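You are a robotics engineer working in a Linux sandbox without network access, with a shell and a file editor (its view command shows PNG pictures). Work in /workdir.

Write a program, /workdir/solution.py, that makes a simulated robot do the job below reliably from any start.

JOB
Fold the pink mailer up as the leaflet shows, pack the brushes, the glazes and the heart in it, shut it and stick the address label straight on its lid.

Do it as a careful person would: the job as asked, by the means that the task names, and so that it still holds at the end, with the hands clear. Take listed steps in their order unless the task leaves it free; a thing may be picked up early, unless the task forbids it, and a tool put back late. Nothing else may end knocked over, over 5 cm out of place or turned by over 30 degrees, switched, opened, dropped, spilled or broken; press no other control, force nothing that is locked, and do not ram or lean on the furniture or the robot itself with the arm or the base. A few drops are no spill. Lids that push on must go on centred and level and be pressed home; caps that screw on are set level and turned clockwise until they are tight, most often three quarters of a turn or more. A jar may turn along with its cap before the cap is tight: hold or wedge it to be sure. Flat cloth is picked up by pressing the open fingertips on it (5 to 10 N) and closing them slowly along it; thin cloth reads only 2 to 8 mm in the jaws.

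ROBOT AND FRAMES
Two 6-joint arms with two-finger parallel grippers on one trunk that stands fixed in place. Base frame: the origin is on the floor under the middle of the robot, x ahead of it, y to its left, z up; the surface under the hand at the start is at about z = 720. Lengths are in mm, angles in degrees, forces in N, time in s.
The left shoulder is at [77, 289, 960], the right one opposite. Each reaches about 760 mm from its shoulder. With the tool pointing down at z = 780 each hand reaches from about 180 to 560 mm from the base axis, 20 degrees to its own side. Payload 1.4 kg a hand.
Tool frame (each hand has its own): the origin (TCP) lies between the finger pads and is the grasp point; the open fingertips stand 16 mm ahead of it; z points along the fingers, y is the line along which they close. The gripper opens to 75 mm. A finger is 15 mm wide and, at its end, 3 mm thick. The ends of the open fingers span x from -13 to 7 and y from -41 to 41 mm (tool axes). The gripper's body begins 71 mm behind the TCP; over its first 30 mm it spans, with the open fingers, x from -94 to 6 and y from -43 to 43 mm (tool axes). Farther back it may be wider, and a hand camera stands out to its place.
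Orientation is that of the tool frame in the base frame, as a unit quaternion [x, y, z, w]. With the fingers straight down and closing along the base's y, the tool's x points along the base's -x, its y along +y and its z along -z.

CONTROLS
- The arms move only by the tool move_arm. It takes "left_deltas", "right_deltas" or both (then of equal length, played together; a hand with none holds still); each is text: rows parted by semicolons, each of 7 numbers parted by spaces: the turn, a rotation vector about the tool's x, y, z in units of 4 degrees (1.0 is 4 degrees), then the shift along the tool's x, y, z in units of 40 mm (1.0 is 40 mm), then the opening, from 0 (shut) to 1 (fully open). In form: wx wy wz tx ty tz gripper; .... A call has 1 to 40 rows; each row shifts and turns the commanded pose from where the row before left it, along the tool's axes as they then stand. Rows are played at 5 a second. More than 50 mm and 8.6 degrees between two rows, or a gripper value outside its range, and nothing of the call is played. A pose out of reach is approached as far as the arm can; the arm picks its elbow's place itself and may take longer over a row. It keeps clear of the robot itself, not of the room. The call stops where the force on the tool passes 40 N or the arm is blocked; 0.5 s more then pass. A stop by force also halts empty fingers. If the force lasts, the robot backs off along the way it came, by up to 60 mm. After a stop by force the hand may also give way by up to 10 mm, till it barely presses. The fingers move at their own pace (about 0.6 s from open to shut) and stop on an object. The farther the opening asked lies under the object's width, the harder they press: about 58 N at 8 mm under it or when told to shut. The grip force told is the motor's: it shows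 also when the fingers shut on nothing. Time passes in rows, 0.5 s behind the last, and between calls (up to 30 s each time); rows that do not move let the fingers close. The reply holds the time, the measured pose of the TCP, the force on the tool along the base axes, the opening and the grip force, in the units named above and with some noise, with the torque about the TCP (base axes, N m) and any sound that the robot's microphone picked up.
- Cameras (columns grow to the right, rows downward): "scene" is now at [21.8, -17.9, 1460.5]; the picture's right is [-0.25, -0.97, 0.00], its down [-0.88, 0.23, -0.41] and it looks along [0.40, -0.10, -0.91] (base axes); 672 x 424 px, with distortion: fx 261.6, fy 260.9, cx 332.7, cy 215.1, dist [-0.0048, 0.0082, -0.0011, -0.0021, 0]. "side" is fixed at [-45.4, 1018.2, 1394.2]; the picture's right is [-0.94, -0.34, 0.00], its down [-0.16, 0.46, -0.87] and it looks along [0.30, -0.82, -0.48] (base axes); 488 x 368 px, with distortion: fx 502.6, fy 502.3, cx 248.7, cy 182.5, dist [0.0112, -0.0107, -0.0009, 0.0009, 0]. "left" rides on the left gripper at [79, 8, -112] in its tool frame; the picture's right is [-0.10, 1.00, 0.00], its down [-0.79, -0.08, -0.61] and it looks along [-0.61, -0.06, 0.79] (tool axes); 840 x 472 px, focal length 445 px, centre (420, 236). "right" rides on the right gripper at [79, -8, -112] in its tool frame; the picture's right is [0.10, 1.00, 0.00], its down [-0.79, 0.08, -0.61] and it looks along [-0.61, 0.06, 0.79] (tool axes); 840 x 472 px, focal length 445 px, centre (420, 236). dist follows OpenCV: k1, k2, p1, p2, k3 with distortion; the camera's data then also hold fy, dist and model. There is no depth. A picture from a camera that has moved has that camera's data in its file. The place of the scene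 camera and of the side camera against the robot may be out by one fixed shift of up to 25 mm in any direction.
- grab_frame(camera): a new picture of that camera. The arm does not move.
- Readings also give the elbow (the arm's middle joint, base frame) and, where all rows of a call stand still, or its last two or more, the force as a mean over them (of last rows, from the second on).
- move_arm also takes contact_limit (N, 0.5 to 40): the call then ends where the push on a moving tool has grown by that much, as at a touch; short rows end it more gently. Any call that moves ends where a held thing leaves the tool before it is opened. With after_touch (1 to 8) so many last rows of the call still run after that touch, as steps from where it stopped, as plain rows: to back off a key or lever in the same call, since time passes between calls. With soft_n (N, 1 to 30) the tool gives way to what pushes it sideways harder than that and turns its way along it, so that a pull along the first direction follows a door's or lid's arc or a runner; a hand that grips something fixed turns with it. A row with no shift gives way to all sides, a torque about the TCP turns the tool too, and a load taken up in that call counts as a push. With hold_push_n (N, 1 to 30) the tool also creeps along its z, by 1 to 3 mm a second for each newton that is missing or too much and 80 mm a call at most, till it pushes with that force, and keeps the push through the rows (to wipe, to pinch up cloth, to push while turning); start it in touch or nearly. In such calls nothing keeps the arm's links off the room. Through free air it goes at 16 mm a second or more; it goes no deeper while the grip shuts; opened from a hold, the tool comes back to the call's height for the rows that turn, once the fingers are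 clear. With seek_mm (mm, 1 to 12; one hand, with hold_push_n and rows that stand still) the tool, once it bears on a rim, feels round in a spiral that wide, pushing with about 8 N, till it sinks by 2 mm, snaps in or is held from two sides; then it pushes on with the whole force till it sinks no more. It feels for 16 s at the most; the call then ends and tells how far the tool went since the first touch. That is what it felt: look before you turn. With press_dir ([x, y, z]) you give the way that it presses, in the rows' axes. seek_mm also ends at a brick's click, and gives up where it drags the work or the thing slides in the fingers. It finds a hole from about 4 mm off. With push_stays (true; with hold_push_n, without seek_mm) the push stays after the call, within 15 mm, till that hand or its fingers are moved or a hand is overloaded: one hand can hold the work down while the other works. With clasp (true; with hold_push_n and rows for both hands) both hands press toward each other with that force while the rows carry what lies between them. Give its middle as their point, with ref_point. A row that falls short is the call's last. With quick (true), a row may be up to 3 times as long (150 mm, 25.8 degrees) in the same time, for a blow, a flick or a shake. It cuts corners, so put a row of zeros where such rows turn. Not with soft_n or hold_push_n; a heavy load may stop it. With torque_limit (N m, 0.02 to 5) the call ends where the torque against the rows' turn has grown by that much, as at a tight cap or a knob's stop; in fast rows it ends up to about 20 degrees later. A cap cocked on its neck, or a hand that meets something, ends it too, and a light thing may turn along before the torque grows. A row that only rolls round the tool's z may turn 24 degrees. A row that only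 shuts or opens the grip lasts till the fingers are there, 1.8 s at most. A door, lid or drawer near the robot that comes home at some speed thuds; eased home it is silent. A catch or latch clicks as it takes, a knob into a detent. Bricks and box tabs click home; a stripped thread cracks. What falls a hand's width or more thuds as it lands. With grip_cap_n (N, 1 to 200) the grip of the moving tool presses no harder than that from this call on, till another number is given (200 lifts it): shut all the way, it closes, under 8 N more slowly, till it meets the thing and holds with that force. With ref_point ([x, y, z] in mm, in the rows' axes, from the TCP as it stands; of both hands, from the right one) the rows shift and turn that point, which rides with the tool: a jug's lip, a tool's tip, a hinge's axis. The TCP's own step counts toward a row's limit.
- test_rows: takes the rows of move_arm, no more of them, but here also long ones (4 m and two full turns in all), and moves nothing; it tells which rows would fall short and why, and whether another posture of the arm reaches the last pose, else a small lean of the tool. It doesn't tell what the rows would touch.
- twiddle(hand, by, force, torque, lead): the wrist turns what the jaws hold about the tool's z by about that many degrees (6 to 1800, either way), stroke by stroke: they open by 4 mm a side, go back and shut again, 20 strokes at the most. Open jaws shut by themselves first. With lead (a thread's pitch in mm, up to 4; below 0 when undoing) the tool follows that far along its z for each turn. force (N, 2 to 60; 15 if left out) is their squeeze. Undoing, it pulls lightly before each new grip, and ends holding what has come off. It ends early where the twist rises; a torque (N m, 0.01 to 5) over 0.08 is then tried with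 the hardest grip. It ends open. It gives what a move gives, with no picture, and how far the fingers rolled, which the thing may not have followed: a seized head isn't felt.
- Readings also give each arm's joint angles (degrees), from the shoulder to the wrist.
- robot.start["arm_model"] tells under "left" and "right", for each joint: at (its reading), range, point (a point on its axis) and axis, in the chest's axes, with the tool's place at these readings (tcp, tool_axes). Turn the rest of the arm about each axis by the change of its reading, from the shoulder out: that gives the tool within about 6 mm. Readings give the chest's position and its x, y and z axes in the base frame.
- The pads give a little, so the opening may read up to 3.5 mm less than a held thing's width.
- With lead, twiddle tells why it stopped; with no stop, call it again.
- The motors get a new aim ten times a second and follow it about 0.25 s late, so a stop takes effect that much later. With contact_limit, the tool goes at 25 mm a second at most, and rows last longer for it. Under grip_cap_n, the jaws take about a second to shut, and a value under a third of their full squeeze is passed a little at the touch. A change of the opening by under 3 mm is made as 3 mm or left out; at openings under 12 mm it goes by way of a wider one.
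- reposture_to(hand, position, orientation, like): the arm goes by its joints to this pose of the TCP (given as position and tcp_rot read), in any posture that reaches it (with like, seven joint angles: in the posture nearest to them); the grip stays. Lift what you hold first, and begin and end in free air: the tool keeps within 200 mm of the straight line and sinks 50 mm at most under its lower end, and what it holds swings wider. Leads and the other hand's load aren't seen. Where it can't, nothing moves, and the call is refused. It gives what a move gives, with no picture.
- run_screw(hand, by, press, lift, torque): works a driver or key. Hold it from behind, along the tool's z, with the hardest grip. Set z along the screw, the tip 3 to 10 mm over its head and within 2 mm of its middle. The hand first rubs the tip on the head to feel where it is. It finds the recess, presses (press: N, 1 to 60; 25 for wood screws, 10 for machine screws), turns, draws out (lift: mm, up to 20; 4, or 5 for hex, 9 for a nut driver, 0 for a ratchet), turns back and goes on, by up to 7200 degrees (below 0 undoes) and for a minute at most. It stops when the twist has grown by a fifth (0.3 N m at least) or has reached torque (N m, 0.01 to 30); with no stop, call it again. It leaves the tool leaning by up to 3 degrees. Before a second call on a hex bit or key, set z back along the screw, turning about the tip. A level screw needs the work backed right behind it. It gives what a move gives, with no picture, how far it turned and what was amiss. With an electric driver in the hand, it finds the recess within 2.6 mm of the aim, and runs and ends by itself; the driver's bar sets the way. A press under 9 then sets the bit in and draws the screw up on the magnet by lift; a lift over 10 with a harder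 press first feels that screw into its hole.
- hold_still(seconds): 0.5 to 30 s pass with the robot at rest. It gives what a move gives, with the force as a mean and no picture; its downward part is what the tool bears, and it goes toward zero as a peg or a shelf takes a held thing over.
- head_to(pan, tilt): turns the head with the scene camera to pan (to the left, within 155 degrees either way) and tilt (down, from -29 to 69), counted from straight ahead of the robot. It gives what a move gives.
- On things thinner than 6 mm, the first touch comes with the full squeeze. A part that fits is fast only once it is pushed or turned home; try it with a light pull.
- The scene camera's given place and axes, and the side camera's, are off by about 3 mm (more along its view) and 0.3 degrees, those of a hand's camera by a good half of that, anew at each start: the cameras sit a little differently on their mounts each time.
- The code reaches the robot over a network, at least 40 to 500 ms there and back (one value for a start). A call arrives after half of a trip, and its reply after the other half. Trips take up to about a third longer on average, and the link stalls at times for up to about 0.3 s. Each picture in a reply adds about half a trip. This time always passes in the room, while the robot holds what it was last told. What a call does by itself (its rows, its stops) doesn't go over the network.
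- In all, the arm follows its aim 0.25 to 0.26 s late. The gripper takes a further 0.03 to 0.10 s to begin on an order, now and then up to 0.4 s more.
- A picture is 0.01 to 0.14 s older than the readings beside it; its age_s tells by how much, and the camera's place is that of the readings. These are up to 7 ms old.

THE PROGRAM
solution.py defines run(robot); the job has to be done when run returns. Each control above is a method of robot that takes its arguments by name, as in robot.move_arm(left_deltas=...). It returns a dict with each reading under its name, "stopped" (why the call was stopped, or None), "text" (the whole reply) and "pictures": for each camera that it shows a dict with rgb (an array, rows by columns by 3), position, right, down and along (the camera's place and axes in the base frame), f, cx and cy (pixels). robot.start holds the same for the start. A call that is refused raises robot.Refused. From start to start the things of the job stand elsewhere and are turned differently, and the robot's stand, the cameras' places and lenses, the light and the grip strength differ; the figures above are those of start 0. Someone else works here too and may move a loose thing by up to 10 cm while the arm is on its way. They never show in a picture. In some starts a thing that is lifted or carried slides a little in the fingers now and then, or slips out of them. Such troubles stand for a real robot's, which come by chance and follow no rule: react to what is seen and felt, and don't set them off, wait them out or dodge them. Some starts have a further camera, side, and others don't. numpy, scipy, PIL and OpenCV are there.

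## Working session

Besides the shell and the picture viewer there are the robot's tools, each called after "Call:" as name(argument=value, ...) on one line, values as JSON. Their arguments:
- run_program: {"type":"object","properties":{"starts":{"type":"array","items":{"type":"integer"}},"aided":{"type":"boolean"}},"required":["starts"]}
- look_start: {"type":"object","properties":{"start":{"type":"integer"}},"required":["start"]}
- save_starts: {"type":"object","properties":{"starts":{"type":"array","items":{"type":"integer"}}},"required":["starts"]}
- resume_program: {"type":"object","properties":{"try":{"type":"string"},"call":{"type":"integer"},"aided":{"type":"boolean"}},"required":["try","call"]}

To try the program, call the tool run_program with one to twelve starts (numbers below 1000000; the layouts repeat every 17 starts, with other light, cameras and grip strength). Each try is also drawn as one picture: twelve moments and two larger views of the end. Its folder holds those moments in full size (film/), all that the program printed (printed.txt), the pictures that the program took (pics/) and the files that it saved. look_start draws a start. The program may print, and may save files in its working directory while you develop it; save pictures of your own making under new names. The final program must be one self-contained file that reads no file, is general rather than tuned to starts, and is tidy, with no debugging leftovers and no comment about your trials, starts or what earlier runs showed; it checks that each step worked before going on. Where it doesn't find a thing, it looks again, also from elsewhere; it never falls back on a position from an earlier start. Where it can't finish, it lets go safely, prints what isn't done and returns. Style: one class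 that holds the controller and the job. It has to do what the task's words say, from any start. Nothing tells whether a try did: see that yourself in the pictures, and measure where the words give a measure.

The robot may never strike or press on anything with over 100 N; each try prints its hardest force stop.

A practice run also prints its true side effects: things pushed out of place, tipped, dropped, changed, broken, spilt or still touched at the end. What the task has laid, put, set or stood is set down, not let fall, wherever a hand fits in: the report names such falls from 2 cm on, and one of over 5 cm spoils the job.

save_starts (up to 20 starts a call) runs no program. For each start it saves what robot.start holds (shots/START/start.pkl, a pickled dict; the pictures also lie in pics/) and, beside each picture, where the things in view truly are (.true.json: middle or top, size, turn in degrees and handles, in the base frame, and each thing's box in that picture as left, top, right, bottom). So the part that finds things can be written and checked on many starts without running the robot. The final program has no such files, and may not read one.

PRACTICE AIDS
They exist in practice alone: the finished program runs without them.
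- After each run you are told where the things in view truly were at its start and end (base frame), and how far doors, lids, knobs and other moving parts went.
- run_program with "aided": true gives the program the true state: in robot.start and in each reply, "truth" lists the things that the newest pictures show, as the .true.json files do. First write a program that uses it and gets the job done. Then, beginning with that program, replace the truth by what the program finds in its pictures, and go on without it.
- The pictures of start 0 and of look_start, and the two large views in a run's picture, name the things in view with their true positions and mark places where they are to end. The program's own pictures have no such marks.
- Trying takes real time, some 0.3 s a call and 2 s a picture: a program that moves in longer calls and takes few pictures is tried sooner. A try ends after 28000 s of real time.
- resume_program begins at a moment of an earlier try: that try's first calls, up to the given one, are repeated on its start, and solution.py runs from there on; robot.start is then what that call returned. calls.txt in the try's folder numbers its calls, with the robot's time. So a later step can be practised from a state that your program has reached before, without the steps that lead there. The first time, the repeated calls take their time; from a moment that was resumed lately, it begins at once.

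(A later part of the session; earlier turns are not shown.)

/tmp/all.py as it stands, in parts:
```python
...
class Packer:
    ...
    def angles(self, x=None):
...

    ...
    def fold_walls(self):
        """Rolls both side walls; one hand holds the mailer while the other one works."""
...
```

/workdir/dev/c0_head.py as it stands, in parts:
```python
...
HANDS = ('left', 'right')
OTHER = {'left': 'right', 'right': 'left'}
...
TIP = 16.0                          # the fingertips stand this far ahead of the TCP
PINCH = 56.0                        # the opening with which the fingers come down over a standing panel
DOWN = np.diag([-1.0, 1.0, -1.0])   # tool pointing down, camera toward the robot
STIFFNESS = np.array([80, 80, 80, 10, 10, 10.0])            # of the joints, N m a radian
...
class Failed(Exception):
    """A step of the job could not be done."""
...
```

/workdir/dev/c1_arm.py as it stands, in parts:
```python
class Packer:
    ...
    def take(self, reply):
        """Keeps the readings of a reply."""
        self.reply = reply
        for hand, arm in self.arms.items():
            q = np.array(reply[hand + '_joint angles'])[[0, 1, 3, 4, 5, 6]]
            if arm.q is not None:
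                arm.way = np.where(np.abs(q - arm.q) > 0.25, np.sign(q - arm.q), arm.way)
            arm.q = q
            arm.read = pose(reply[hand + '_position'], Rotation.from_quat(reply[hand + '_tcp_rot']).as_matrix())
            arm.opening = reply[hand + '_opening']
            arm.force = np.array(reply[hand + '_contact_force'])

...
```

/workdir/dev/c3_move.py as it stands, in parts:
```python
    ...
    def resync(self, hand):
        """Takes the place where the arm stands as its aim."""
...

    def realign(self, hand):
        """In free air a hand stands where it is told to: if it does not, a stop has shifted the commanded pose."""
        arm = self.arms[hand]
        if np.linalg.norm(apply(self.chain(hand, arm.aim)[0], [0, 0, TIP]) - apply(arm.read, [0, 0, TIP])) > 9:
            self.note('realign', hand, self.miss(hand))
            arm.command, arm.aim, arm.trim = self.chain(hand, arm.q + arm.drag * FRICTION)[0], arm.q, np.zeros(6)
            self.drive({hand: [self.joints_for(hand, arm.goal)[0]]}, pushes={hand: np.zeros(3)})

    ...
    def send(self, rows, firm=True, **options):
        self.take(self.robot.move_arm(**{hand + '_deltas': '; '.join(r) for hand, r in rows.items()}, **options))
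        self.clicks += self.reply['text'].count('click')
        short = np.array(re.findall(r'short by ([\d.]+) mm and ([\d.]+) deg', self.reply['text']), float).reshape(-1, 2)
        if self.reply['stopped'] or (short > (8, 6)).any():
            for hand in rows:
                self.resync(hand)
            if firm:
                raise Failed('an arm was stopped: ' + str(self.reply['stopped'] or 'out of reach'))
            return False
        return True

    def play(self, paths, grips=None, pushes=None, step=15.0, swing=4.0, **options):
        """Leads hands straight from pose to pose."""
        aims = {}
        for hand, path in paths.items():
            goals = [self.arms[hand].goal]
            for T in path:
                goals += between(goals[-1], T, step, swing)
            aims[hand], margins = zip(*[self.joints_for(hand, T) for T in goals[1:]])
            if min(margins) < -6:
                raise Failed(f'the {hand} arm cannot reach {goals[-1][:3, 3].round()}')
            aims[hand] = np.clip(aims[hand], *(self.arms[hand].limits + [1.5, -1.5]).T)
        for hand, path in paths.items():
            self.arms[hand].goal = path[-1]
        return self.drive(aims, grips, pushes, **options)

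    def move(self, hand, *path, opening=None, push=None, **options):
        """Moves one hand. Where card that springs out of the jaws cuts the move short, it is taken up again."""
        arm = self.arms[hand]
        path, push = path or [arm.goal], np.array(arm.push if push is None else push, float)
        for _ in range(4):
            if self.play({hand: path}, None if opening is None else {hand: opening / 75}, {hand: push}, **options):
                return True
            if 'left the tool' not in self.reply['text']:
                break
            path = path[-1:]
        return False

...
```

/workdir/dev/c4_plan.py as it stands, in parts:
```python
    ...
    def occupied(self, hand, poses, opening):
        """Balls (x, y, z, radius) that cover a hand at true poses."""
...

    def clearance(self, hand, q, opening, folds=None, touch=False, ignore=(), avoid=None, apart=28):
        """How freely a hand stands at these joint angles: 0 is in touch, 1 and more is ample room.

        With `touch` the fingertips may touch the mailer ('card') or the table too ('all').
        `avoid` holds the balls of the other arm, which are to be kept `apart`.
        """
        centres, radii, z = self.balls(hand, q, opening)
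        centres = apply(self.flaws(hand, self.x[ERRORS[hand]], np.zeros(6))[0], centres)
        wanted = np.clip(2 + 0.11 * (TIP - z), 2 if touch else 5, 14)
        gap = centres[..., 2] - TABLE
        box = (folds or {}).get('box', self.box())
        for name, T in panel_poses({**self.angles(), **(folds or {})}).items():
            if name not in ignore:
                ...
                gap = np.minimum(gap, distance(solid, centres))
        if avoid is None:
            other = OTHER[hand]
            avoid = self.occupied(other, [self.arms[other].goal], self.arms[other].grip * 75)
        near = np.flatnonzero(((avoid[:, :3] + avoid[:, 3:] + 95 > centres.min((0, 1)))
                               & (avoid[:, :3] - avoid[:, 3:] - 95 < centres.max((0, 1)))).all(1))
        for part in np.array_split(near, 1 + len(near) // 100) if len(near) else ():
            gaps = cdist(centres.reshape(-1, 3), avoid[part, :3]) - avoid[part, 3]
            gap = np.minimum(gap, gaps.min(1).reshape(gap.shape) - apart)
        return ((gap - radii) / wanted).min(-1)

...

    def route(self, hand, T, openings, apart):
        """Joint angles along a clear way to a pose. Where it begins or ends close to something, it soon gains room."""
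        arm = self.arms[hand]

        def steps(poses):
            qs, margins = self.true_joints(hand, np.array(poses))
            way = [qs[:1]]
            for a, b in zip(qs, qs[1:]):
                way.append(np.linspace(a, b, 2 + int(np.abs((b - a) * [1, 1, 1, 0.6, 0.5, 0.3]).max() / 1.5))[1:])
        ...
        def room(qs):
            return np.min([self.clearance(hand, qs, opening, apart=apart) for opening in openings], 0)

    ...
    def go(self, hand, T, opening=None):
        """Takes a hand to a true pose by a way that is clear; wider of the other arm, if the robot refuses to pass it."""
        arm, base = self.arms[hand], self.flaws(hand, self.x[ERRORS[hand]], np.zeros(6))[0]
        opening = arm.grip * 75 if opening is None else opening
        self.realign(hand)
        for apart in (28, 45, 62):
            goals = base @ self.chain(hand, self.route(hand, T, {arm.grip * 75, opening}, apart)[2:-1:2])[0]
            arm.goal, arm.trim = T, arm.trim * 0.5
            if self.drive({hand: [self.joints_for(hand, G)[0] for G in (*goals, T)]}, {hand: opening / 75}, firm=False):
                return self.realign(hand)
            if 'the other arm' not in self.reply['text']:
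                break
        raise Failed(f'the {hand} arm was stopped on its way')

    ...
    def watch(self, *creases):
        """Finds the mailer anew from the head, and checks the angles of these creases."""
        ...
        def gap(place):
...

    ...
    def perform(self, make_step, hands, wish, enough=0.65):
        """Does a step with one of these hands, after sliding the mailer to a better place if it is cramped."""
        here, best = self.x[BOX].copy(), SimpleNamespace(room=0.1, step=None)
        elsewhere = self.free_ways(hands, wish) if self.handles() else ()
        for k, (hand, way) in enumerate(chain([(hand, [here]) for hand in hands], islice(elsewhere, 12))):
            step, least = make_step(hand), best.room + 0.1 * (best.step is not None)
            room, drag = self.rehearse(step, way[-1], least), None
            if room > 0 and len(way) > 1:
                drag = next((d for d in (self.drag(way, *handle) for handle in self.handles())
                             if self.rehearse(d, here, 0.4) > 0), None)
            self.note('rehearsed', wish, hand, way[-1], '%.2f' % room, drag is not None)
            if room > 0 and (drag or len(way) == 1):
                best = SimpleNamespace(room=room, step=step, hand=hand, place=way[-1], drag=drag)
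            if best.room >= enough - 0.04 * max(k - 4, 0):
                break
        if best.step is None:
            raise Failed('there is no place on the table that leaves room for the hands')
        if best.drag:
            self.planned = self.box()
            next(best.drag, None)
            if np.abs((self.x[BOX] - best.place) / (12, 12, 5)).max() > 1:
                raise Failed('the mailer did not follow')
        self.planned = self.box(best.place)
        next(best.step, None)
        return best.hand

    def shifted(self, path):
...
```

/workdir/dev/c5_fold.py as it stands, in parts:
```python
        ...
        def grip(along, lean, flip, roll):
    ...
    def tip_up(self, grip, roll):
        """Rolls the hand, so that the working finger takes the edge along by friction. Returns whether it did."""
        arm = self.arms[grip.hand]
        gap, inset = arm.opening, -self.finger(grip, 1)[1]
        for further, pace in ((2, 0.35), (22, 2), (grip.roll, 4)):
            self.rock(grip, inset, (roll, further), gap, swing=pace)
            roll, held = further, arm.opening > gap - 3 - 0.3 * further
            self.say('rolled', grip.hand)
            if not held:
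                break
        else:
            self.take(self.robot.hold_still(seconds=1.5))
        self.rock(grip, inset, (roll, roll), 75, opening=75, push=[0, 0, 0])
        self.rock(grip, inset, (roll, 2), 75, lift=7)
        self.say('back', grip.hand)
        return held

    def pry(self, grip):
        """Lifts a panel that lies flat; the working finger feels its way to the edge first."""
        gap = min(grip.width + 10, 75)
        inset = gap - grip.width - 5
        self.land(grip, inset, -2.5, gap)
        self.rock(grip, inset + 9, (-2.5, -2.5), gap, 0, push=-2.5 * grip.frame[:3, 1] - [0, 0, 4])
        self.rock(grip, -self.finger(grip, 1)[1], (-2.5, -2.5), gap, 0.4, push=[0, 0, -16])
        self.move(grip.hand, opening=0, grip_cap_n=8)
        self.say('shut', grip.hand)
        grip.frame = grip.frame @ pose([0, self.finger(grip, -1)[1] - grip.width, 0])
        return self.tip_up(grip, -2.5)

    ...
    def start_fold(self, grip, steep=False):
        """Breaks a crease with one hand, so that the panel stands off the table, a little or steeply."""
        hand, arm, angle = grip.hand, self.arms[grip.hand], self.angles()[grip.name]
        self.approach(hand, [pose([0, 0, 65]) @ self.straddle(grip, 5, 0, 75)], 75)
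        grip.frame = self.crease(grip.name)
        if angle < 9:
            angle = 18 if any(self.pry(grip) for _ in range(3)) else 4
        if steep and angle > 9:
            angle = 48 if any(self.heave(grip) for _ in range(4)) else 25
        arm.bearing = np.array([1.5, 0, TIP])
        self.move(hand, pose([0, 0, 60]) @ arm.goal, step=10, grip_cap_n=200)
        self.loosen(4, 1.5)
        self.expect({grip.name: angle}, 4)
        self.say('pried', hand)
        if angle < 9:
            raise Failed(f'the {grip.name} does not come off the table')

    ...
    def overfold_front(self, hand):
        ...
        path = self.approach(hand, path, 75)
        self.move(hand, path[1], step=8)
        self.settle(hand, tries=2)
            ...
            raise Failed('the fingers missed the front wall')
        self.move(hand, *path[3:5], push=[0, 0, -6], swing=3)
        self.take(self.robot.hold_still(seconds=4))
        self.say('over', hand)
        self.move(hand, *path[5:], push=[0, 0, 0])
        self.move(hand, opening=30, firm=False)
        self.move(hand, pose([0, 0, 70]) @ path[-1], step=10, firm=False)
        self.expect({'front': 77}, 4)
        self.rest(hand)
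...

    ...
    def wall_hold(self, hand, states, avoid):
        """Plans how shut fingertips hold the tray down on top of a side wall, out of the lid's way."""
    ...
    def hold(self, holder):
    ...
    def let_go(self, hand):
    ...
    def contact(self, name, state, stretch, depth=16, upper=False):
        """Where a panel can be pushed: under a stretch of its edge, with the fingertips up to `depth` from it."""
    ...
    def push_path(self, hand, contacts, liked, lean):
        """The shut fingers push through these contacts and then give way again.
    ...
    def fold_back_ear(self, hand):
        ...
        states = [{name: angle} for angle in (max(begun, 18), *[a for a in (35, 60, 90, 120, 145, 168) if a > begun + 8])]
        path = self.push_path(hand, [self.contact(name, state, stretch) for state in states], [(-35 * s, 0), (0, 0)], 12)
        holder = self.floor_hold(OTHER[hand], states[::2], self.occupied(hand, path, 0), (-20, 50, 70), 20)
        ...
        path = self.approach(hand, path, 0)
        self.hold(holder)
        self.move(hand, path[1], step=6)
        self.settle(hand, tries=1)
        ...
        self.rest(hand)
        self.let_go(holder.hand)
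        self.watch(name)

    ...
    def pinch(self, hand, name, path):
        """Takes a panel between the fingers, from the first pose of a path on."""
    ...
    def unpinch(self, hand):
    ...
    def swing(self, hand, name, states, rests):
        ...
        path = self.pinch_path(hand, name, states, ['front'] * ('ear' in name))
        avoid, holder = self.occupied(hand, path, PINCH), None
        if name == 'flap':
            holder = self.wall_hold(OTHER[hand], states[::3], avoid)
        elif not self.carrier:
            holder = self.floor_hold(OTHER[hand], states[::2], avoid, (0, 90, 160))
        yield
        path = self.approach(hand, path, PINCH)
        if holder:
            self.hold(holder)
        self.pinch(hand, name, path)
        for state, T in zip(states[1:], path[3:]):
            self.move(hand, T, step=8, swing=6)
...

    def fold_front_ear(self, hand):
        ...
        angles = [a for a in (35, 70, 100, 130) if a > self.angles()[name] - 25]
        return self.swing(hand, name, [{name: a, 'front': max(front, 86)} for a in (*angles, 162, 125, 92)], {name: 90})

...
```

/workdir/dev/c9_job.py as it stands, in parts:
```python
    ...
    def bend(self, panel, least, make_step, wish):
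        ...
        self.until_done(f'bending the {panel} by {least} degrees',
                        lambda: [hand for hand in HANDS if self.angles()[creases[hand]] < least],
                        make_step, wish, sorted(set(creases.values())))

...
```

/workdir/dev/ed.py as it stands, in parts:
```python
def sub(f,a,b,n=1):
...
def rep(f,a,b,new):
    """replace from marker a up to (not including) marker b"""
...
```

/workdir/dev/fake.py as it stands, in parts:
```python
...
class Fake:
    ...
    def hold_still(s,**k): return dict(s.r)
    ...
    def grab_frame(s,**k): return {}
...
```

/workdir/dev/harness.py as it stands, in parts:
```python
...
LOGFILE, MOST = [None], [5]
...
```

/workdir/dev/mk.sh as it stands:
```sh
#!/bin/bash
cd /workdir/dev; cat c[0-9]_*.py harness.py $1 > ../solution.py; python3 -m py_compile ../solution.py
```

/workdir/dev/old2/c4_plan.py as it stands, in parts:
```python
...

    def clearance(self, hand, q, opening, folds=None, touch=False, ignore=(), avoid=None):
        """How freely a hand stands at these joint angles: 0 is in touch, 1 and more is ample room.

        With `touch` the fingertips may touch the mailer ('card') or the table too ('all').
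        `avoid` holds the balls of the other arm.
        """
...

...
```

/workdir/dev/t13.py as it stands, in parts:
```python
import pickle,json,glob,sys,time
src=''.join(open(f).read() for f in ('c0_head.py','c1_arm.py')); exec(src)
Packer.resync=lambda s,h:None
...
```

```bash
cd /workdir; ls runs/074_start32/pics | wc -l; ls runs/074_start32/pics | tail -8; sed -n 448,458p runs/074_start32/calls.txt | cut -c1-120; cat dev/mont.py; grep -v -E "why|track|gauge" runs/074_start33/log.txt | awk '/MARK bending_the_front_by_66/{c=1} /MARK bending_the_front_ear/{c=0} c' | cut -c1-150
```

```text
94
518_left.json
518_left.png
531_scene.json
531_scene.png
533_right.json
533_right.png
603_scene.json
603_scene.png
448 1049.9 s move_arm
449 1051.0 s move_arm
450 1053.3 s move_arm
451 1055.0 s move_arm
452 1056.9 s move_arm
453 1059.5 s move_arm
454 1061.3 s move_arm
455 1063.0 s move_arm
456 1064.5 s move_arm
457 1066.2 s move_arm
458 1067.8 s move_arm
import sys,glob,os
from PIL import Image, ImageDraw
# usage: mont.py run cols scale [crop x0,y0,x1,y1] patterns...
run=sys.argv[1]
d=sorted(glob.glob('/workdir/runs/%s*'%run))[-1] if run!='last' else sorted(glob.glob('/workdir/runs/*'))[-1]
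cols=int(sys.argv[2]); w=int(sys.argv[3]); rest=sys.argv[4:]
crop=None
if rest and rest[0].count(',')==3: crop=tuple(int(v) for v in rest[0].split(',')); rest=rest[1:]
fs=[]
for p in rest: fs+=sorted(glob.glob(d+'/'+p)) or sorted(glob.glob(d+'/pics/'+p))
ims=[]
for f in fs:
    m=Image.open(f).convert('RGB')
    if f.endswith(('left.png','right.png')): m=m.rotate(180)
    if crop: m=m.crop(crop)
    m=m.resize((w,int(m.height*w/m.width)),Image.LANCZOS)
    ImageDraw.Draw(m).text((3,3),os.path.basename(f),fill=(255,255,0)); ims.append(m)
h=max(m.height for m in ims); rows=(len(ims)+cols-1)//cols
W=Image.new('RGB',(cols*w,rows*h))
for i,m in enumerate(ims): W.paste(m,((i%cols)*w,(i//cols)*h))
W.save('/tmp/m.png'); print(d,len(ims),W.size)
MARK bending_the_front_by_66_degrees call 350 time 799 cpu 56
  rehearsed ear left [408.7 -65.2 -65.1] 0.54 False
  rehearsed ear right [408.7 -65.2 -65.1] 2.54 False
#355 t822 holds l miss[-6.5 -1.4 -2.8] F[-1  0 16] o60 | box[414, -66, 721] y-65 t0
#359 t829 pinched r miss[-1.9 -2.7 -0.2] F[ 1 -1  1] o2 | box[413, -68, 722] y-66 t0 F85 rfe35
#360 t830 swing 70 r miss[-0.  -4.2 -1.8] F[ 0 -2  0] o2 | rfe69
#361 t832 swing 100 r miss[ 0.9 -3.7 -2. ] F[-1 -2  0] o2 | rfe99
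#362 t834 swing 130 r miss[ 2.4 -3.2 -2.7] F[0 2 0] o2 | box[413, -68, 721] y-66 t0 rfe129
#363 t836 swing 162 r miss[ 3.6 -0.6 -2.5] F[-1  0 -2] o2 | F84 rfe158
#365 t843 swing 125 r miss[ 2.9 -2.8 -2.3] F[ 0  0 -1] o2 | box[413, -68, 722] y-66 t0 F85 rfe125
#366 t845 swing 92 r miss[ 1.2 -3.6 -2. ] F[-1 -3  0] o2 | rfe92
#373 t860 watched | box[413, -68, 722] y-66 t0 F79 lbe99 rfe92 rbe97 | off [-3.9  0.5  0.5] F-8 
#373 t860 STEP bending the front ear by 80 degrees | box[413, -68, 722] y-66 t0 F79 lbe99 rfe92 rbe97 | off [-3.9  0.5  0.5] F-8 
  rehearsed ear left [409.1 -67.5 -65.5] 0.55 False
  rehearsed ear left [379.7 -96.2 -80.7] 1.12 True
#379 t884 pinched r miss[ 1.2  0.2 -0.3] F[ 1 -1  0] o2 | box[414, -69, 722] y-65 t0 rbe98
#384 t890 dragged r miss[-0.  -0.2 -1.1] F[ 1 -1  3] o2 | box[385, -99, 722] y-81 t0
#388 t898 watched | box[385, -99, 722] y-81 t0 F79 lbe99 rfe92 rbe98 | off [-4.   0.8 -0. ] F-8 
#393 t912 holds r miss[-1.1 -2.4 -1.1] F[ 0  0 16] o60 | 
#397 t918 pinched l miss[-0.6  1.1 -0.8] F[-2 -2  2] o2 | box[384, -99, 722] y-81 t1 F85 lfe35
#398 t920 swing 70 l miss[0.2 3.4 0.6] F[ 2  0 -1] o2 | box[384, -99, 723] y-81 t1 lfe69
#399 t922 swing 100 l miss[ 1.   1.5 -1.7] F[-3 -3 -2] o2 | box[384, -99, 722] y-81 t0 F84 lfe99
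#400 t924 swing 130 l miss[ 2.5  1.4 -2.1] F[-2 -2 -1] o2 | box[384, -99, 721] y-81 t0 lfe129
  !401 ['left hand out of reach, approached as far as the arm can: row 4 (row 4: the arm would meet the other arm; short by 4.0 mm and 5.0 degrees)']
#401 t925 swing 162 l miss[-1.5  9.2 -1. ] F[ 0 -1 -1] o2 | box[384, -99, 722] y-81 t0 F82 lfe145
#403 t932 swing 125 l miss[-6.8  6.  -1.6] F[ 1  0 -1] o2 | box[384, -99, 721] y-81 t0 F84 lfe109
#404 t934 swing 92 l miss[-9.1  1.6 -2.1] F[ 3  2 -1] o2 | box[384, -99, 722] y-81 t0 lfe77
  realign left [-13.    1.7   0.5]
#412 t950 watched | box[384, -99, 722] y-81 t0 F79 lfe77 lbe99 rfe92 rbe98 | off [-3.7  0.4  0.2] F-9 lfe+12 
#412 t950 STEP bending the front ear by 80 degrees | box[384, -99, 722] y-81 t0 F79 lfe77 lbe99 rfe92 rbe98 | off [-3.7  0.4  0.2] F-9 lfe+12 
```

```bash
cd /workdir; grep -n "def snap" -A8 dev/harness.py | cut -c1-200; ls runs/074_start32/pics | grep side | head -2; cat > dev/e63.py <<'EOF'
CK='/workdir/runs/074_start32/ck_bending_the_inner_by_9_degrees.pkl'
def experiment(j):
    j.troubles=0; MOST[0]=0
    say=j.say
    def s(tag,*h):
        say(tag,*h)
        if tag in ('roll 3','roll 4','roll 5','roll 6'):
            for c in ('scene',h[0],'side'):
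                try: cv2.imwrite('%s_%s.png'%(tag.replace(' ',''),c), j.robot.r.grab_frame(camera=c)['pictures'][c]['rgb'][...,::-1])
                except Exception as e: pass
        if tag=='roll 6': raise KeyboardInterrupt
    j.say=s; j.mark=lambda n:None
    j.fold_walls()
EOF
bash dev/mk.sh e63.py
```

```text
99:    def snap(self, *names):
100-        if self.KEEP: return [self.shot(n) for n in names]
101-    def done(self): pickle.dump(Dev.DATA, open('data.pkl', 'wb'))
102-def plan_name():
103-    return [f.name for f in traceback.extract_stack() if f.name not in ('why', 'chosen', 'choose', 'plan_name')][-1]
104-def where(e): return ' '.join('%s:%d' % (f.name, f.lineno) for f in traceback.extract_tb(e.__traceback__)[-5:])
105-def run(robot):
106-    j = Dev.make(robot, CK)
107-    try: experiment(j)
000_side.json
000_side.png
```

Call:
resume_program(try="074_start32", call=414, aided=true)

```text
start 32: the program ran to its end; ended at 1064 s after 55 calls; force stops 0; side effects: kit box left back ear is still touched; kit box right inner is still touched; picture: runs/076_start32/film.png
truly, at the start (base frame, mm): pink mailer middle [378.0, 41.0, 721.0], turned -65.0 degrees; brushes middle [618.0, 430.0, 738.0], turned -110.0 degrees; pink mailer inside top [382.0, 43.0, 723.0], turned -65.0 degrees; glazes middle [547.0, 453.0, 739.0], turned -105.0 degrees; heart middle [469.0, 458.0, 738.0], turned -114.0 degrees; address label middle [410.0, -370.0, 795.0], turned -60.0 degrees; pink mailer front wall middle [296.0, 4.0, 721.0], turned to 0.0 degrees (shut 90.0, open 0.0); pink mailer left inner wall middle [295.0, 222.0, 721.0], turned to 0.0 degrees (shut 90.0, open 0.0); pink mailer right front ear middle [347.0, -106.0,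 721.0], turned to -0.0 degrees (shut 90.0, open 0.0); pink mailer left wall top middle [309.0, 191.0, 721.0], turned to -0.0 degrees (shut 90.0, open 0.0); pink mailer left front ear middle [247.0, 114.0, 721.0], turned to -0.0 degrees (shut 90.0, open 0.0); pink mailer left outer wall middle [324.0, 159.0, 721.0], turned to -0.0 degrees (shut 90.0, open 0.0); pink mailer left back ear middle [409.0, 188.0, 721.0], turned to 0.0 degrees (shut 90.0, open 0.0); pink mailer right outer wall middle [432.0, -77.0, 721.0], turned to -0.0 degrees (shut 90.0, open 0.0); pink mailer right wall top middle [447.0, -109.0, 721.0], turned to -0.0 degrees (shut 90.0, open 0.0); pink mailer left lid wing middle [496.0, 216.0, 721.0], turned to 0.0 degrees (shut 90.0, open 0.0)
truly, at the end (base frame, mm): pink mailer middle [408.0, 42.0, 721.0], turned -72.0 degrees; brushes middle [618.0, 430.0, 738.0], turned -110.0 degrees; pink mailer inside top [412.0, 43.0, 723.0], turned -72.0 degrees; glazes middle [547.0, 453.0, 739.0], turned -105.0 degrees; address label middle [410.0, -370.0, 795.0], turned -60.0 degrees; pink mailer left back ear middle [414.0, 142.0, 755.0], turned to 95.0 degrees (shut 90.0, open 0.0); pink mailer right wall top middle [437.0, -46.0, 786.0], turned to 64.5 degrees (shut 90.0, open 0.0); pink mailer right back ear middle [472.0, -29.0, 755.0], turned to 107.6 degrees (shut 90.0, open 0.0); pink mailer right inner wall middle [427.0, -15.0, 777.0], turned to 42.5 degrees (shut 90.0, open 0.0); pink mailer right outer wall middle [438.0, -50.0, 753.0], turned to 92.3 degrees (shut 90.0, open 0.0); pink mailer left front ear middle [341.0, 120.0, 756.0], turned to 89.6 degrees (shut 90.0, open 0.0); pink mailer left outer wall middle [367.0, 165.0, 722.0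], turned to 0.0 degrees (shut 90.0, open 0.0); pink mailer right lid wing middle [515.0, -39.0, 841.0], turned to 0.8 degrees (shut 90.0, open 0.0); pink mailer right front ear middle [399.0, -56.0, 756.0], turned to 101.1 degrees (shut 90.0, open 0.0); pink mailer left wall top middle [356.0, 198.0, 722.0], turned to 0.1 degrees (shut 90.0, open 0.0); pink mailer left lid wing middle [445.0, 170.0, 841.0], turned to 1.0 degrees (shut 90.0, open 0.0)
truly, parts that move: pink mailer front wall turns from 90 (shut) to 0 (open) degrees: 0 at the start, 0 to 136.6 on the way, 78.8 at the end; pink mailer left inner wall turns from 90 (shut) to 0 (open) degrees: 0 at the start, -0.1 to 37.5 on the way, 15.1 at the end; pink mailer right front ear turns from 90 (shut) to 0 (open) degrees: -0 at the start, -2.7 to 159.9 on the way, 101.1 at the end; pink mailer left wall top turns from 90 (shut) to 0 (open) degrees: -0 at the start, -0 to 10 on the way, 0.1 at the end; pink mailer left front ear turns from 90 (shut) to 0 (open) degrees: -0 at the start, -2.7 to 157.9 on the way, 89.6 at the end; pink mailer left outer wall turns from 90 (shut) to 0 (open) degrees: -0 at the start, -0.1 to 1 on the way, 0 at the end; pink mailer left back ear turns from 90 (shut) to 0 (open) degrees: 0 at the start, 0 to 172 on the way, 95 at the end; pink mailer right outer wall turns from 90 (shut) to 0 (open) degrees: -0 at the start, -1.1 to 93.2 on the way, 92.3 at the end
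too many troubles
```

```bash
cd /workdir; d=$(ls -d runs/* | tail -1); grep -E " roll [0-9]|why" $d/log.txt | tail -9 | cut -c1-170; ls $d/*.png
```

```text
#450 t1048 roll 0 r miss[ 5.3 -0.7  0.6] F[7 4 2] o0 | box[411, 35, 721] y-70 t0 lbe92
#451 t1051 roll 1 r miss[  0.2  -6.7 -13. ] F[ 3  4 -1] o0 | box[408, 42, 721] y-72 t0 lbe95 ro4 rt9 ri31
#452 t1052 roll 2 r miss[  0.5  -6.9 -10.6] F[ 3  3 -1] o40 | ro33 rt10 ri32
#453 t1055 roll 3 r miss[ -1.3  -5.8 -10.7] F[ 1  1 -1] o70 | ro72 rt6 ri23
#454 t1057 roll 4 r miss[ 3.7 -6.1 -8.9] F[3 0 0] o59 | rfe101 rbe106 ro92 rt9 ri26
#455 t1060 roll 5 r miss[-0.3  0.8  1.9] F[1 2 3] o50 | rfe106 rbe118 ro93 rt35 ri37
#456 t1062 roll 6 r miss[-5.7  4.   7.6] F[ 0 -3  6] o35 | rfe101 rbe107 ro92 rt64 ri42
runs/076_start32/film.png
runs/076_start32/roll3_right.png
runs/076_start32/roll3_scene.png
runs/076_start32/roll3_side.png
runs/076_start32/roll4_right.png
runs/076_start32/roll4_scene.png
runs/076_start32/roll4_side.png
runs/076_start32/roll5_right.png
runs/076_start32/roll5_scene.png
runs/076_start32/roll5_side.png
runs/076_start32/roll6_right.png
runs/076_start32/roll6_scene.png
runs/076_start32/roll6_side.png
```

```bash
cd /workdir; python3 - <<'EOF'
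from PIL import Image
import json
d='runs/076_start32/'
W=Image.new('RGB',(1600,800))
for i,k in enumerate((3,4,5,6)):
    m=Image.open(d+'roll%d_scene.png'%k).crop((270,70,450,250)).resize((400,400),Image.LANCZOS); W.paste(m,(i*400,0))
    m=Image.open(d+'roll%d_side.png'%k).crop((140,60,340,260)).resize((400,400),Image.LANCZOS); W.paste(m,(i*400,400))
W.save('/tmp/m.png')
EOF
```

```text
(no output)
```

View /tmp/m.png

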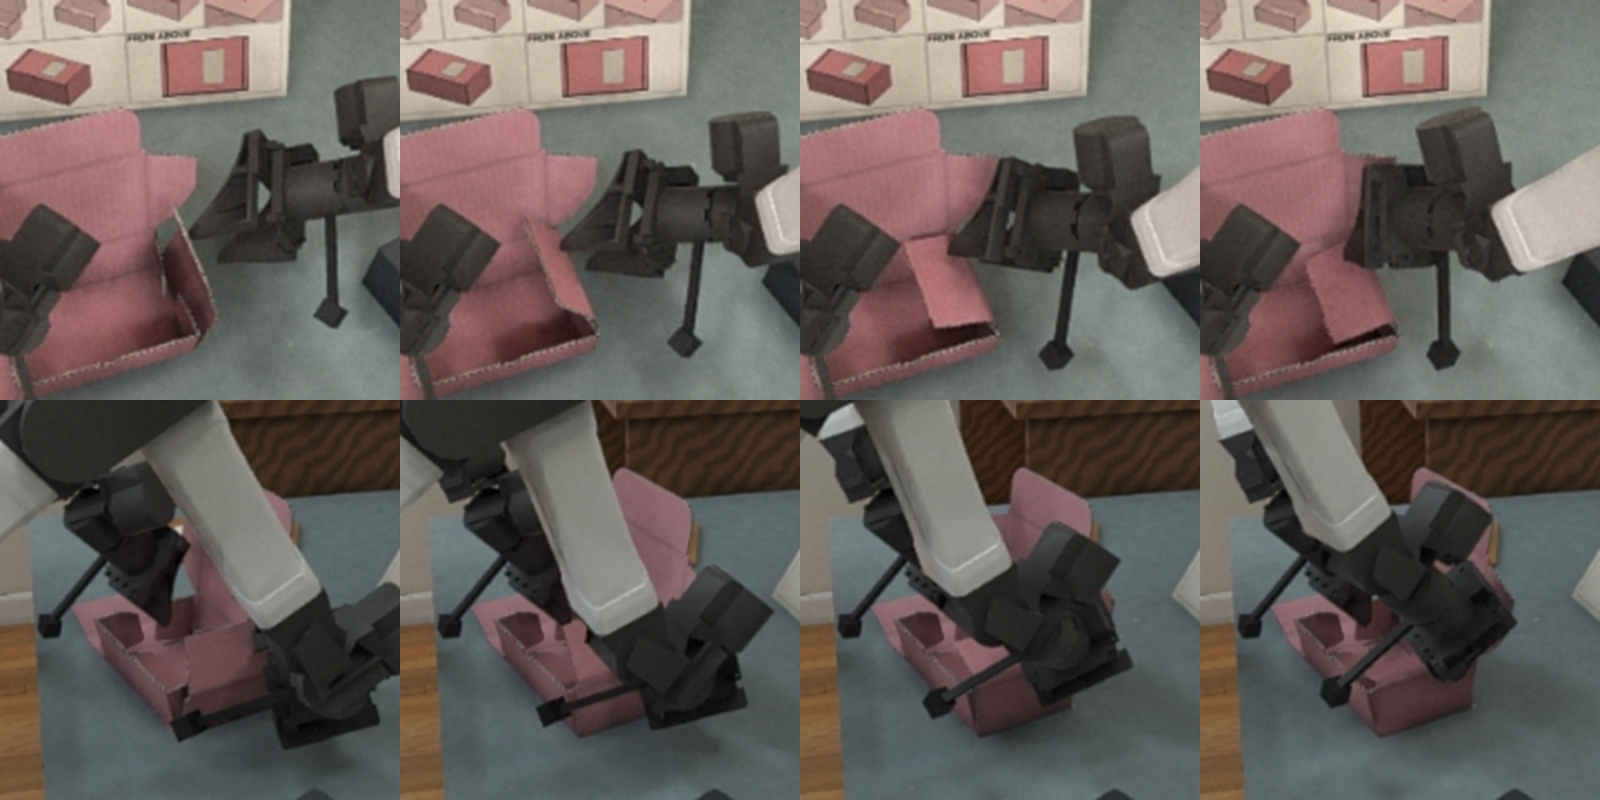

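```bash
cd /workdir; grep -v -E "why|track|gauge" runs/074_start32/log.txt | awk '/#494/{c=1} c' | awk '/sway/{n++; if(n%5) next} {print}' | head -30 | cut -c1-150; echo; for s in 30 33 35 36; do echo "$s: $(awk '/ deep /{printf "| deep %s ", $0~/[lr]t[0-9]/ ? "" : ""; n=0} /sway/{n++} /!.*click/{printf "click@%d ", n} /seated/{printf "n=%d ", n}' runs/074_start$s/log.txt)"; done
```

```text
#494 t1150 roll 6 r miss[1.9 2.3 6.9] F[0 0 2] o34 | rfe96 rt65 ri44
#495 t1151 upright l miss[-1.6  4.3  4.4] F[-1  0  8] o2 | F79 B91 rt66
#496 t1153 roll 7 r miss[3.  3.1 9.7] F[-1 -3  4] o21 | rfe92 ro89 rt60 ri82 rw-1
#497 t1155 roll 8 r miss[ 0.7  4.8 13.4] F[ 0 -5  4] o8 | box[409, 34, 721] y-67 t0 rfe90 rbe89 ro90 rt57 ri120 rw-2
#498 t1156 squeezed r miss[ 0.8  4.8 13.5] F[ 1 -4  4] o8 | F80 rbe90 rt56 ri121
#500 t1159 mid r miss[-1.8  4.5 10.1] F[1 1 6] o13 | rfe89 rt51
#501 t1161 deep r miss[-0.  -4.6  5.6] F[ 1 -1 11] o13 | box[408, 33, 721] y-68 t0 F81 rt54 ri120
#502 t1162 pressed r miss[-1.2 -5.   4.2] F[ 2 -2 19] o14 | rt59 ri115
#504 t1165 knead r miss[ 0.2 -6.1  2.7] F[ 2 -3 21] o8 | F82 rbe89 rt66 ri113
#509 t1172 sway r miss[ 5.5 -6.7  1.6] F[-7  0 18] o9 | 
#514 t1181 knead r miss[ 0.4 -6.9  1.4] F[ 1 -2 23] o8 | rt69 ri110
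#516 t1183 sway r miss[-3.3 -4.9  3.4] F[ 8 -7 26] o9 | ro90
#521 t1192 sway r miss[ 4.8 -7.5  0.3] F[-5 -5 24] o9 | ro89 rt70
#524 t1196 knead r miss[ 0.3 -5.9  1.7] F[ 2 -4 24] o8 | box[408, 34, 721] y-68 t0 F82 ro90
#528 t1202 sway r miss[-4.7 -5.3  3. ] F[ 9 -4 26] o9 | 
#534 t1211 knead r miss[-1.9 -9.2  0. ] F[ 1 -1 21] o8 | box[408, 35, 721] y-68 t0 F82 ro90 rt69
#535 t1212 sway r miss[ 4.1 -9.5 -1.1] F[-9 -2 23] o9 | ro89
#540 t1221 sway r miss[-4.6 -6.1  2.4] F[ 7 -4 25] o9 | rt69
#544 t1226 knead r miss[-1.3 -9.6 -1.9] F[ 3 -4 26] o8 | box[408, 36, 721] y-68 t0 F82 lbe91 ro90 rt69 ri110
#547 t1231 sway r miss[ 3.3 -9.5 -2. ] F[-8 -1 25] o9 | F83 lbe90 ro89
#552 t1239 sway r miss[-5.7 -6.5  1.2] F[ 8 -4 28] o9 | lbe91
#553 t1240 seated r miss[-2.7 -9.2 -1.3] F[-1 -2 25] o13 | rt69 ri108
  TROUBLE walls the tabs of the right wall do not click fold_walls:2232 perform:1191 roll:1712

30: | deep  click@5 n=10 | deep  click@6 n=11 
33: | deep  click@16 n=21 
35: | deep  click@24 n=29 | deep  click@8 n=13 
36: | deep  click@16 n=21 | deep  click@8 n=13 
```

```bash
cd /workdir; for s in 30 31 32 33 35 36; do echo "== $s"; awk '/MARK bending_the_front_ear/{c=1} /MARK bending_the_inner/{c=0} c' runs/074_start$s/log.txt | grep -E "shut|rolled|back|TROUBLE" | sed -E 's/^#[0-9]+ t[0-9]+ //; s/miss\[[^]]*\] //; s/box\[[^]]*\] y-?[0-9]+ t0//; s/[lr][fb]e[0-9]+//g; s/F\[[^]]*\] //; s/TROUBLE.*/TROUBLE/' | tr -s ' ' | tr '\n' ';' | sed 's/shut/\nshut/g; s/rolled . //g' | cut -c1-250|tail -n +2; echo; done; grep -v -E "why|gauge" runs/074_start30/log.txt | awk '/MARK wall1/{c=1} c' | head -12 | cut -c1-200
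```

```text
== 30
shut l o69 | ;o69 | li2;o68 | lt12 li12;o67 | lt14 li27;back l o75 | li7;
shut r o63 | ;o63 | ri3;o62 | rt9 ri15;o58 | rt3 ri42;back r o75 | ri19;

== 31
shut l o68 | ;o68 | li2;o66 | lt10 li14;o65 | li31;back l o75 | li11;
shut r o63 | ;o63 | ri3;o60 | ri23;o60 | ri38;back r o75 | ri13;

== 32
shut l o66 | F79;o65 | li2;o63 | lt10 li14;o61 | lt9 li36;back l o75 | F78 li15;
shut r o69 | ;o69 | ;o66 | rt11 ri12;o9 | ;back r o75 | ;
shut r o63 | ;o63 | ri2;o57 | ri21;o57 | ri39;back r o75 | ri17;

== 33
shut l o69 | ;o66 | li3;o66 | lt9 li14;o60 | lt1 li38;back l o75 | li16;
shut r o66 | ;o66 | ri2;o63 | rt8 ri14;o46 | ri9;back r o75 | ;
shut r o62 | ;o59 | ri12;o57 | ri32;o56 | ri54;back r o75 | ri26;

== 35
shut l o66 | ;o66 | li2;o66 | lt12 li12;o57 | li38;back l o75 | li13;
shut r o67 | ;o67 | rt2 ri2;o66 | rt12 ri12;o35 | ;back r o74 | ;
shut r o61 | ;o61 | ri3;o58 | rt2 ri21;o58 | ri43;back r o75 | ri19;

== 36
shut l o59 | ;o59 | li3;o56 | li22;o56 | li43;back l o75 | li16;
shut r o64 | ;o63 | ri3;o60 | rt5 ri18;o57 | ri43;back r o75 | ri19;

MARK wall1 call 573 time 1257 cpu 124
  rehearsed second wall right [ 348.9 -184.1  -93.9] 0.32 False
  rehearsed second wall right [415.4 -62.6 -88.7] 1.05 True
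#578 t1272 dragged l miss[9.  0.8 4.4] F[ 2 -2  9] o9 | box[421, -74, 728] y-89 t3 B85 lo89
  track scene 313 0.91 moved [ 1.6 -9.8  1.7]
#580 t1273 watched | box[421, -73, 728] y-89 t3 F87 B85 lfe89 lbe89 rfe92 rbe93 lo89 lt90 li90 ri19 | off [-4.   0.6  2. ]  
  track right 97 0.22 moved [-1.   0.6 -0.1]
  TROUBLE walls the mailer is not where it was fold_walls:2228 perform:1191 roll:1694 approach:1205
  realign left [-25.8  -5.  -18.7]
  track scene 446 0.96 moved [-4.1 39.9  0.3]
#590 t1293 watched | box[417, -31, 721] y-87 t0 F87 B86 lfe89 lbe89 rfe92 rbe93 lo89 lt93 li85 ri18 | off [-4.1 -1.6  0.3] li+4 
#590 t1293 STEP roll | box[417, -31, 721] y-87 t0 F87 B86 lfe89 lbe89 rfe92 rbe93 lo89 lt93 li85 ri18 | off [-4.1 -1.6  0.3] li+4 
```

```bash
cd /workdir/dev; cat > /tmp/p2.py <<'EOF'
from ed import *
sub('c1_arm.py', """            arm.opening = reply[hand + '_opening']
""", """            arm.opening, arm.squeeze = reply[hand + '_opening'], reply[hand + '_finger_force']
""")
# motion
sub('c3_move.py', "pushes={hand: np.zeros(3)})", "pushes={hand: np.zeros(3)}, firm=False)")
rep('c3_move.py', "        self.clicks += self.reply['text'].count('click')", "    def play(", """        text = self.reply['text']
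        self.clicks += text.count('click')
        short = np.array(re.findall(r'short by ([\\d.]+) mm and ([\\d.]+) deg', text), float).reshape(-1, 2)
        if not (self.reply['stopped'] or (short > (8, 6)).any() or 'would meet' in text):
            return True
        self.apart = min(self.apart + 12 * ('the other arm' in text), 66)
        for hand in rows:
            self.resync(hand)
        if firm and 'left the tool' not in text:
            raise Failed('an arm was stopped: ' + str(self.reply['stopped'] or 'out of reach'))
        return False

""")
sub('c4_plan.py', "ignore=(), avoid=None, apart=28):", "ignore=(), avoid=None):")
sub('c4_plan.py', "`avoid` holds the balls of the other arm, which are to be kept `apart`.", "`avoid` holds the balls of the other arm.")
sub('c4_plan.py', "gaps.min(1).reshape(gap.shape) - apart)", "gaps.min(1).reshape(gap.shape) - self.apart)")
sub('c4_plan.py', "def route(self, hand, T, openings, apart):", "def route(self, hand, T, openings):")
sub('c4_plan.py', "self.clearance(hand, qs, opening, apart=apart)", "self.clearance(hand, qs, opening)")
sub('c4_plan.py', "        for apart in (28, 45, 62):\n", "        for _ in range(4):\n")
sub('c4_plan.py', "{arm.grip * 75, opening}, apart)", "{arm.grip * 75, opening})")
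sub('c4_plan.py', "        next(best.step, None)\n        return best.hand\n", "        next(best.step, None)\n        self.apart = APART\n")
sub('c0_head.py', "DOWN = np.diag", "APART = 30.0                        # the arms are kept this far apart, unless the robot asks for more\nDOWN = np.diag")
# pry
sub('c5_fold.py', "roll, held = further, arm.opening > gap - 3 - 0.3 * further",
    "roll, held = further, arm.opening > 25 and (arm.squeeze > 2 or arm.opening > gap - 3)")
sub('c5_fold.py', "        gap = min(grip.width + 10, 75)\n", "        gap = grip.width + (3 if 'inner' in grip.name else 9)\n")
sub('c5_fold.py', """(-2.5, -2.5), gap, 0.4, push=[0, 0, -16])
        self.move(grip.hand, opening=0, grip_cap_n=8)
""", """(-2.5, -2.5), gap, 0.4, push=grip.frame[:3, :3] @ [0, -7, -25])
        self.move(grip.hand, opening=0, grip_cap_n=13)
""")
sub('c5_fold.py', "angle = 18 if any(self.pry(grip)", "angle = 16 if any(self.pry(grip)")
sub('c5_fold.py', "path = self.push_path(hand, [self.contact(name, state, stretch) for state in states], [(-35 * s, 0), (0, 0)], 12)",
 "path = self.push_path(hand, [self.contact(name, state, stretch) for state in states], [(-35 * s, 0), (0, 0)], 12)")
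# overfold
sub('c5_fold.py', """        self.move(hand, *path[3:5], push=[0, 0, -6], swing=3)
        self.take(self.robot.hold_still(seconds=4))
        self.say('over', hand)
""", """        self.arms[hand].bearing = np.array([1.5, 0, -55])
        self.move(hand, *path[3:5], push=[0, 0, -11], swing=3)
        for _ in range(3):
            self.take(self.robot.hold_still(seconds=30))
        self.say('over', hand)
""")
sub('c5_fold.py', """        self.move(hand, *path[5:], push=[0, 0, 0])
""", """        self.move(hand, *path[5:], push=[0, 0, 0])
        self.arms[hand].bearing = np.array([1.5, 0, TIP])
""")
# swing
sub('c5_fold.py', """        self.pinch(hand, name, path)
        for state, T in zip(states[1:], path[3:]):""", """        self.unfinished.add(name)
        self.pinch(hand, name, path)
        for state, T in zip(states[1:], path[3:]):""")
sub('c5_fold.py', """                self.take(self.robot.hold_still(seconds=4))
        self.unpinch(hand)
""", """                self.take(self.robot.hold_still(seconds=4 if name == 'flap' else 25))
                self.unfinished.discard(name)
        self.unpinch(hand)
""")
sub('c5_fold.py', "(*angles, 162, 125, 92)], {name: 90})", "(*angles, 162, 125, 94)], {name: 94})")
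sub('c5_fold.py', """        avoid, holder = self.occupied(hand, path, PINCH), None
        if name == 'flap':
            holder = self.wall_hold(OTHER[hand], states[::3], avoid)
        elif not self.carrier:
""", """        avoid = self.occupied(hand, path, PINCH)
        if name == 'flap':
            holder = self.wall_hold(OTHER[hand], states[::3], avoid)
        else:
""")
sub('c5_fold.py', """        if holder:
            self.hold(holder)
        self.unfinished""", """        self.hold(holder)
        self.unfinished""")
sub('c5_fold.py', """        if holder:
            self.let_go(holder.hand)
        self.watch(name)""", """        self.let_go(holder.hand)
        self.watch(name)""")
sub('c9_job.py', "lambda: [hand for hand in HANDS if self.angles()[creases[hand]] < least],",
  "lambda: [hand for hand, name in creases.items() if self.angles()[name] < least or name in self.unfinished],")
EOF
PYTHONPATH=. python3 /tmp/p2.py; sed -n 1,45p c1_arm.py; cat c6_lid.py; grep -n "self.perform" c*.py
```

```text
class Packer:
    """The controller of the two arms, and the job."""

    def __init__(self, robot):
        self.robot = robot
        self.random = np.random.default_rng(0)
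        self.things, self.places = {}, {}   # the solids to keep clear of, and the poses of things' tops
        self.edge = 0.0                     # x of the table's near edge
        self.carrier = None                 # the hand that has the mailer in its jaws
        self.clicks = 0                     # how many clicks have been heard
        self.label_laid = False             # whether the label has been brought down on the lid
        self.label_off = None               # by how many mm and degrees it was then seen off its place
        self.planned = np.eye(4)            # the mailer's pose for which the present step was planned
        self.room, self.least = 9.0, 0.1    # the least room in the plans made so far, and the least that will do
        self.arms = {hand: self.read_model(robot.start, hand) for hand in HANDS}
        self.take(robot.start)
        self.x = np.zeros(STATES)
        spread = np.zeros(STATES)
        spread[ERRORS['scene']] = SCENE_SPREAD
        for hand in HANDS:
            spread[ERRORS[hand]] = ARM_SPREAD
        self.P = np.diag(np.maximum(spread, 0.01) ** 2)
        for hand, arm in self.arms.items():
            arm.grip = min(1.0, arm.opening / 75)
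            self.resync(hand)

    # ------------------------------------------------------------ kinematics

    @staticmethod
    def read_model(start, hand):
        """The arm's measures, from its joints as they stand when all of them read zero."""
        model, used = start['arm_model'][hand], [0, 1, 3, 4, 5, 6]
        T, p = pose(start['chest position']), []
        for i in used:
            p.append(apply(T, model['point'][i]))
            T = T @ about(np.array(model['point'][i]), turn(unit(model['axis'][i]) * -model['at'][i]))
        tcp, fore = apply(T, model['tcp']), p[3] - p[2]
        return SimpleNamespace(
            limits=np.array(model['range'])[used], base=np.r_[p[0][:2], p[1][2]],
            links=np.array([p[1][0] - p[0][0], p[2][2] - p[1][2], np.linalg.norm(fore), p[5][2] - p[3][2]]),
            bend=np.arctan2(-fore[0], fore[2]), wrist=np.array([p[5][0] - tcp[0], 0, -abs(tcp[1] - p[4][1])]),
            q=None, way=np.zeros(6), cargo=np.zeros((0, 4)), retreat=[])


    # ------------------------------------------------------------ the lid

    def fold_wing(self, hand):
        """One finger curls a wing forward; the other one then backs the lid, and the two overfold the crease."""
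        s, name = SIDE[hand], hand + ' wing'
        frame = self.crease(name) @ pose(R=rz(90 * s))      # x to the right, y up the lid, z toward the tray
        # The wing's angle, the front fingertip's place outside the crease and before the lid, the opening.
        curl = [(0, 36, -14, 20), (10, 36, 12, 30), (35, 30, 34, 45), (60, 19, 42, 55), (90, 0, 40, 52),
                (112, -15, 32, 42), (132, -26, 25, 30), (152, -30, 17, 19.5)]

        def plan(height, lean, askew):
            R = rx(-90) @ rz(90 - 90 * s + s * askew) @ ry(lean) @ DOWN
            poses = [frame @ pose([s * out, 122 + height, ahead], R) @ pose([-7, s * gap / 2, -TIP])
                     for _, out, ahead, gap in curl]
            return [pose(frame[:3, :3] @ [s * 30, 30, -5]) @ poses[0], *poses, pose(frame[:3, :3] @ [s * 50, 20, 0]) @ poses[3]]

        stages = [dict(opening=gap, touch='card', folds={name: angle}, ignore=[name, 'lid'])
                  for angle, _, _, gap in (curl[0], *curl, curl[3])]
        path = plan(*self.choose(hand, plan, [(58, 64, 72), (42, 55, 70), (-4, 2, 18)], stages))
        holder = self.floor_hold(OTHER[hand], [{}, {name: 90}, {name: 150}], self.occupied(hand, path, 50), (-10, 25, 60), 12, 30)
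        yield
        path = self.approach(hand, path, curl[0][3])
        self.hold(holder)
        for T, (angle, _, _, gap) in zip(path[1:], curl):
            self.move(hand, T, opening=gap, ramp=True, push=frame[:3, 0] * -s * 1.5 * (angle > 50), step=7, firm=False)
            if angle == 0:
                self.settle(hand, tries=1)
            self.say('wing %d' % angle, hand)
        self.take(self.robot.hold_still(seconds=3))
        self.say('held', hand)
        for k in (6, 5, 4):
            self.move(hand, path[1 + k], opening=curl[k][3], ramp=True, push=[0, 0, 0], step=10, firm=False)
        self.move(hand, path[-1], step=12)
        self.expect({name: 86}, 5)
        self.rest(hand)
        self.let_go(holder.hand)
        self.watch(name)

    def fold_flap(self, hand):
        states = ((20, 0), (50, -16), (75, -32), (100, -48), (122, -60), (148, -72), (118, -55), (85, -38))
        return self.swing(hand, 'flap', [{'flap': flap, 'lid': lid} for flap, lid in states], {'flap': 81, 'lid': -32})

    def shut_lid(self, hand):
        """Takes lid and flap between the jaws, bends the flap in past the front wall and presses the lid home."""
        s, open_at = SIDE[hand], 90 - self.angles()['lid']

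        def heading(angle):
            return np.array([0, -np.cos(np.radians(angle)), np.sin(np.radians(angle))])

        def spots(rise, bend):
            """The crease of the flap, and where the fingertips bear on the lid and on the flap."""
            edge = np.array([0, 59, 64.25]) + 114.5 * heading(rise)
            return (edge, edge - (27 if rise < 40 else 22) * heading(rise) + CARD / 2 * heading(rise + 90),
                    edge + 32 * heading(rise - bend) + CARD / 2 * heading(rise - bend + 90))

        steps = []      # the rear fingertip's place, the hand's lean toward the front, the opening, the creases
        for rise, behind in ((open_at, 12), ((open_at + 82) / 2, 2), (82, 1)) if open_at > 75 else ():
            steps.append((spots(rise, 80)[0] + 22 * heading(-100) + [0, behind, 0], 8, 75, rise, 80))
        steps += [(spots(rise, 80)[1], lean, 75, rise, 80) for rise, lean in ((64, -2), (50, -6), (38, 0))
                  if rise < max(open_at + 8, 40)]
        for rise, bend in ((38, 88), (38, 101), (37, 113), (36, 124), (28, 123), (21, 118)):
            _, rear, front = spots(rise, bend)
            lean = np.degrees(np.arctan2(*(rear - front)[:0:-1]))
            steps.append((rear, lean, np.linalg.norm(rear - front), rise, bend))
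        steps += [(spots(rise, 90)[1], lean, gap, rise, 98)
                  for rise, lean, gap in ((19, 18, 50), (16, 4, 62), (8, 2, 64), (1, 2, 64))]

        def plan(across, outward):
            poses = [self.box() @ pose(rear + [s * across, 0, 0], rx(lean) @ ry(s * outward) @ rz(90 + 90 * s) @ DOWN)
                     @ pose([-1.5, s * gap / 2, -TIP]) for rear, lean, gap, _, _ in steps]
            return [poses[0] @ pose([0, 0, -70]), *poses]

        stages = [dict(opening=gap, touch='card', folds={'lid': 90 - rise, 'flap': bend}, ignore=['lid', 'flap'])
                  for _, _, gap, rise, bend in (steps[0], *steps)]
        path = plan(*self.choose(hand, plan, [(10, 30, 45), (0, 20, 35)], stages))
        holder = self.wall_hold(OTHER[hand], [stage['folds'] for stage in stages[1::3]], self.occupied(hand, path[::2], 75))
        if self.handles():
            self.label_plan('right')    # the mailer cannot be slid once it is shut
        yield
        path = self.approach(hand, path, 75)
        self.hold(holder)
        for T, (_, _, gap, rise, bend) in zip(path[1:], steps):
            push = heading(rise - 90) * (rise < 100) + heading(rise - bend - 90) * (bend - 80) / 16 * (rise > 20)
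            self.move(hand, T, opening=gap, ramp=True, step=7, firm=False, push=self.box()[:3, :3] @ push)
            if rise == open_at or 30 < rise < 40:
                self.settle(hand, within=2, tries=2)
            self.say('shut %d %d' % (rise, bend), hand)
        self.move(hand, push=[0, 0, -12])
        self.say('pressed', hand)
        self.move(hand, push=[0, 0, 0])
        self.move(hand, pose([0, 0, 55]) @ self.arms[hand].goal, step=10)
        self.expect(SHUT, 3)
        self.let_go(holder.hand)
        self.check_lid(hand)

    def check_lid(self, hand):
        """Sees from the side how far the lid is down."""
        self.rest(hand)
        for hand in (hand, OTHER[hand]):
            with suppress(Failed):
                cam = self.look(hand, apply(self.box(), [0, 0, 70]), self.box()[:3, :3] @ [-SIDE[hand], 0, -0.6], (200, 240, 330))
                self.rest(hand)
                if self.refit(cam, ['lid', 'flap']):
                    self.say('lid checked')
                    return
        self.watch('lid')
c9_job.py:17:                self.perform(make_step, todo(), wish)
c9_job.py:44:                    self.perform(self.roll, todo, 'second wall')
c9_job.py:46:                    self.perform(lambda hand: self.raise_back(hand, 64, 30), HANDS, 'back')
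c9_job.py:48:                    self.perform(self.roll, [OTHER[self.carrier]] if self.carrier else todo, 'first wall')
```

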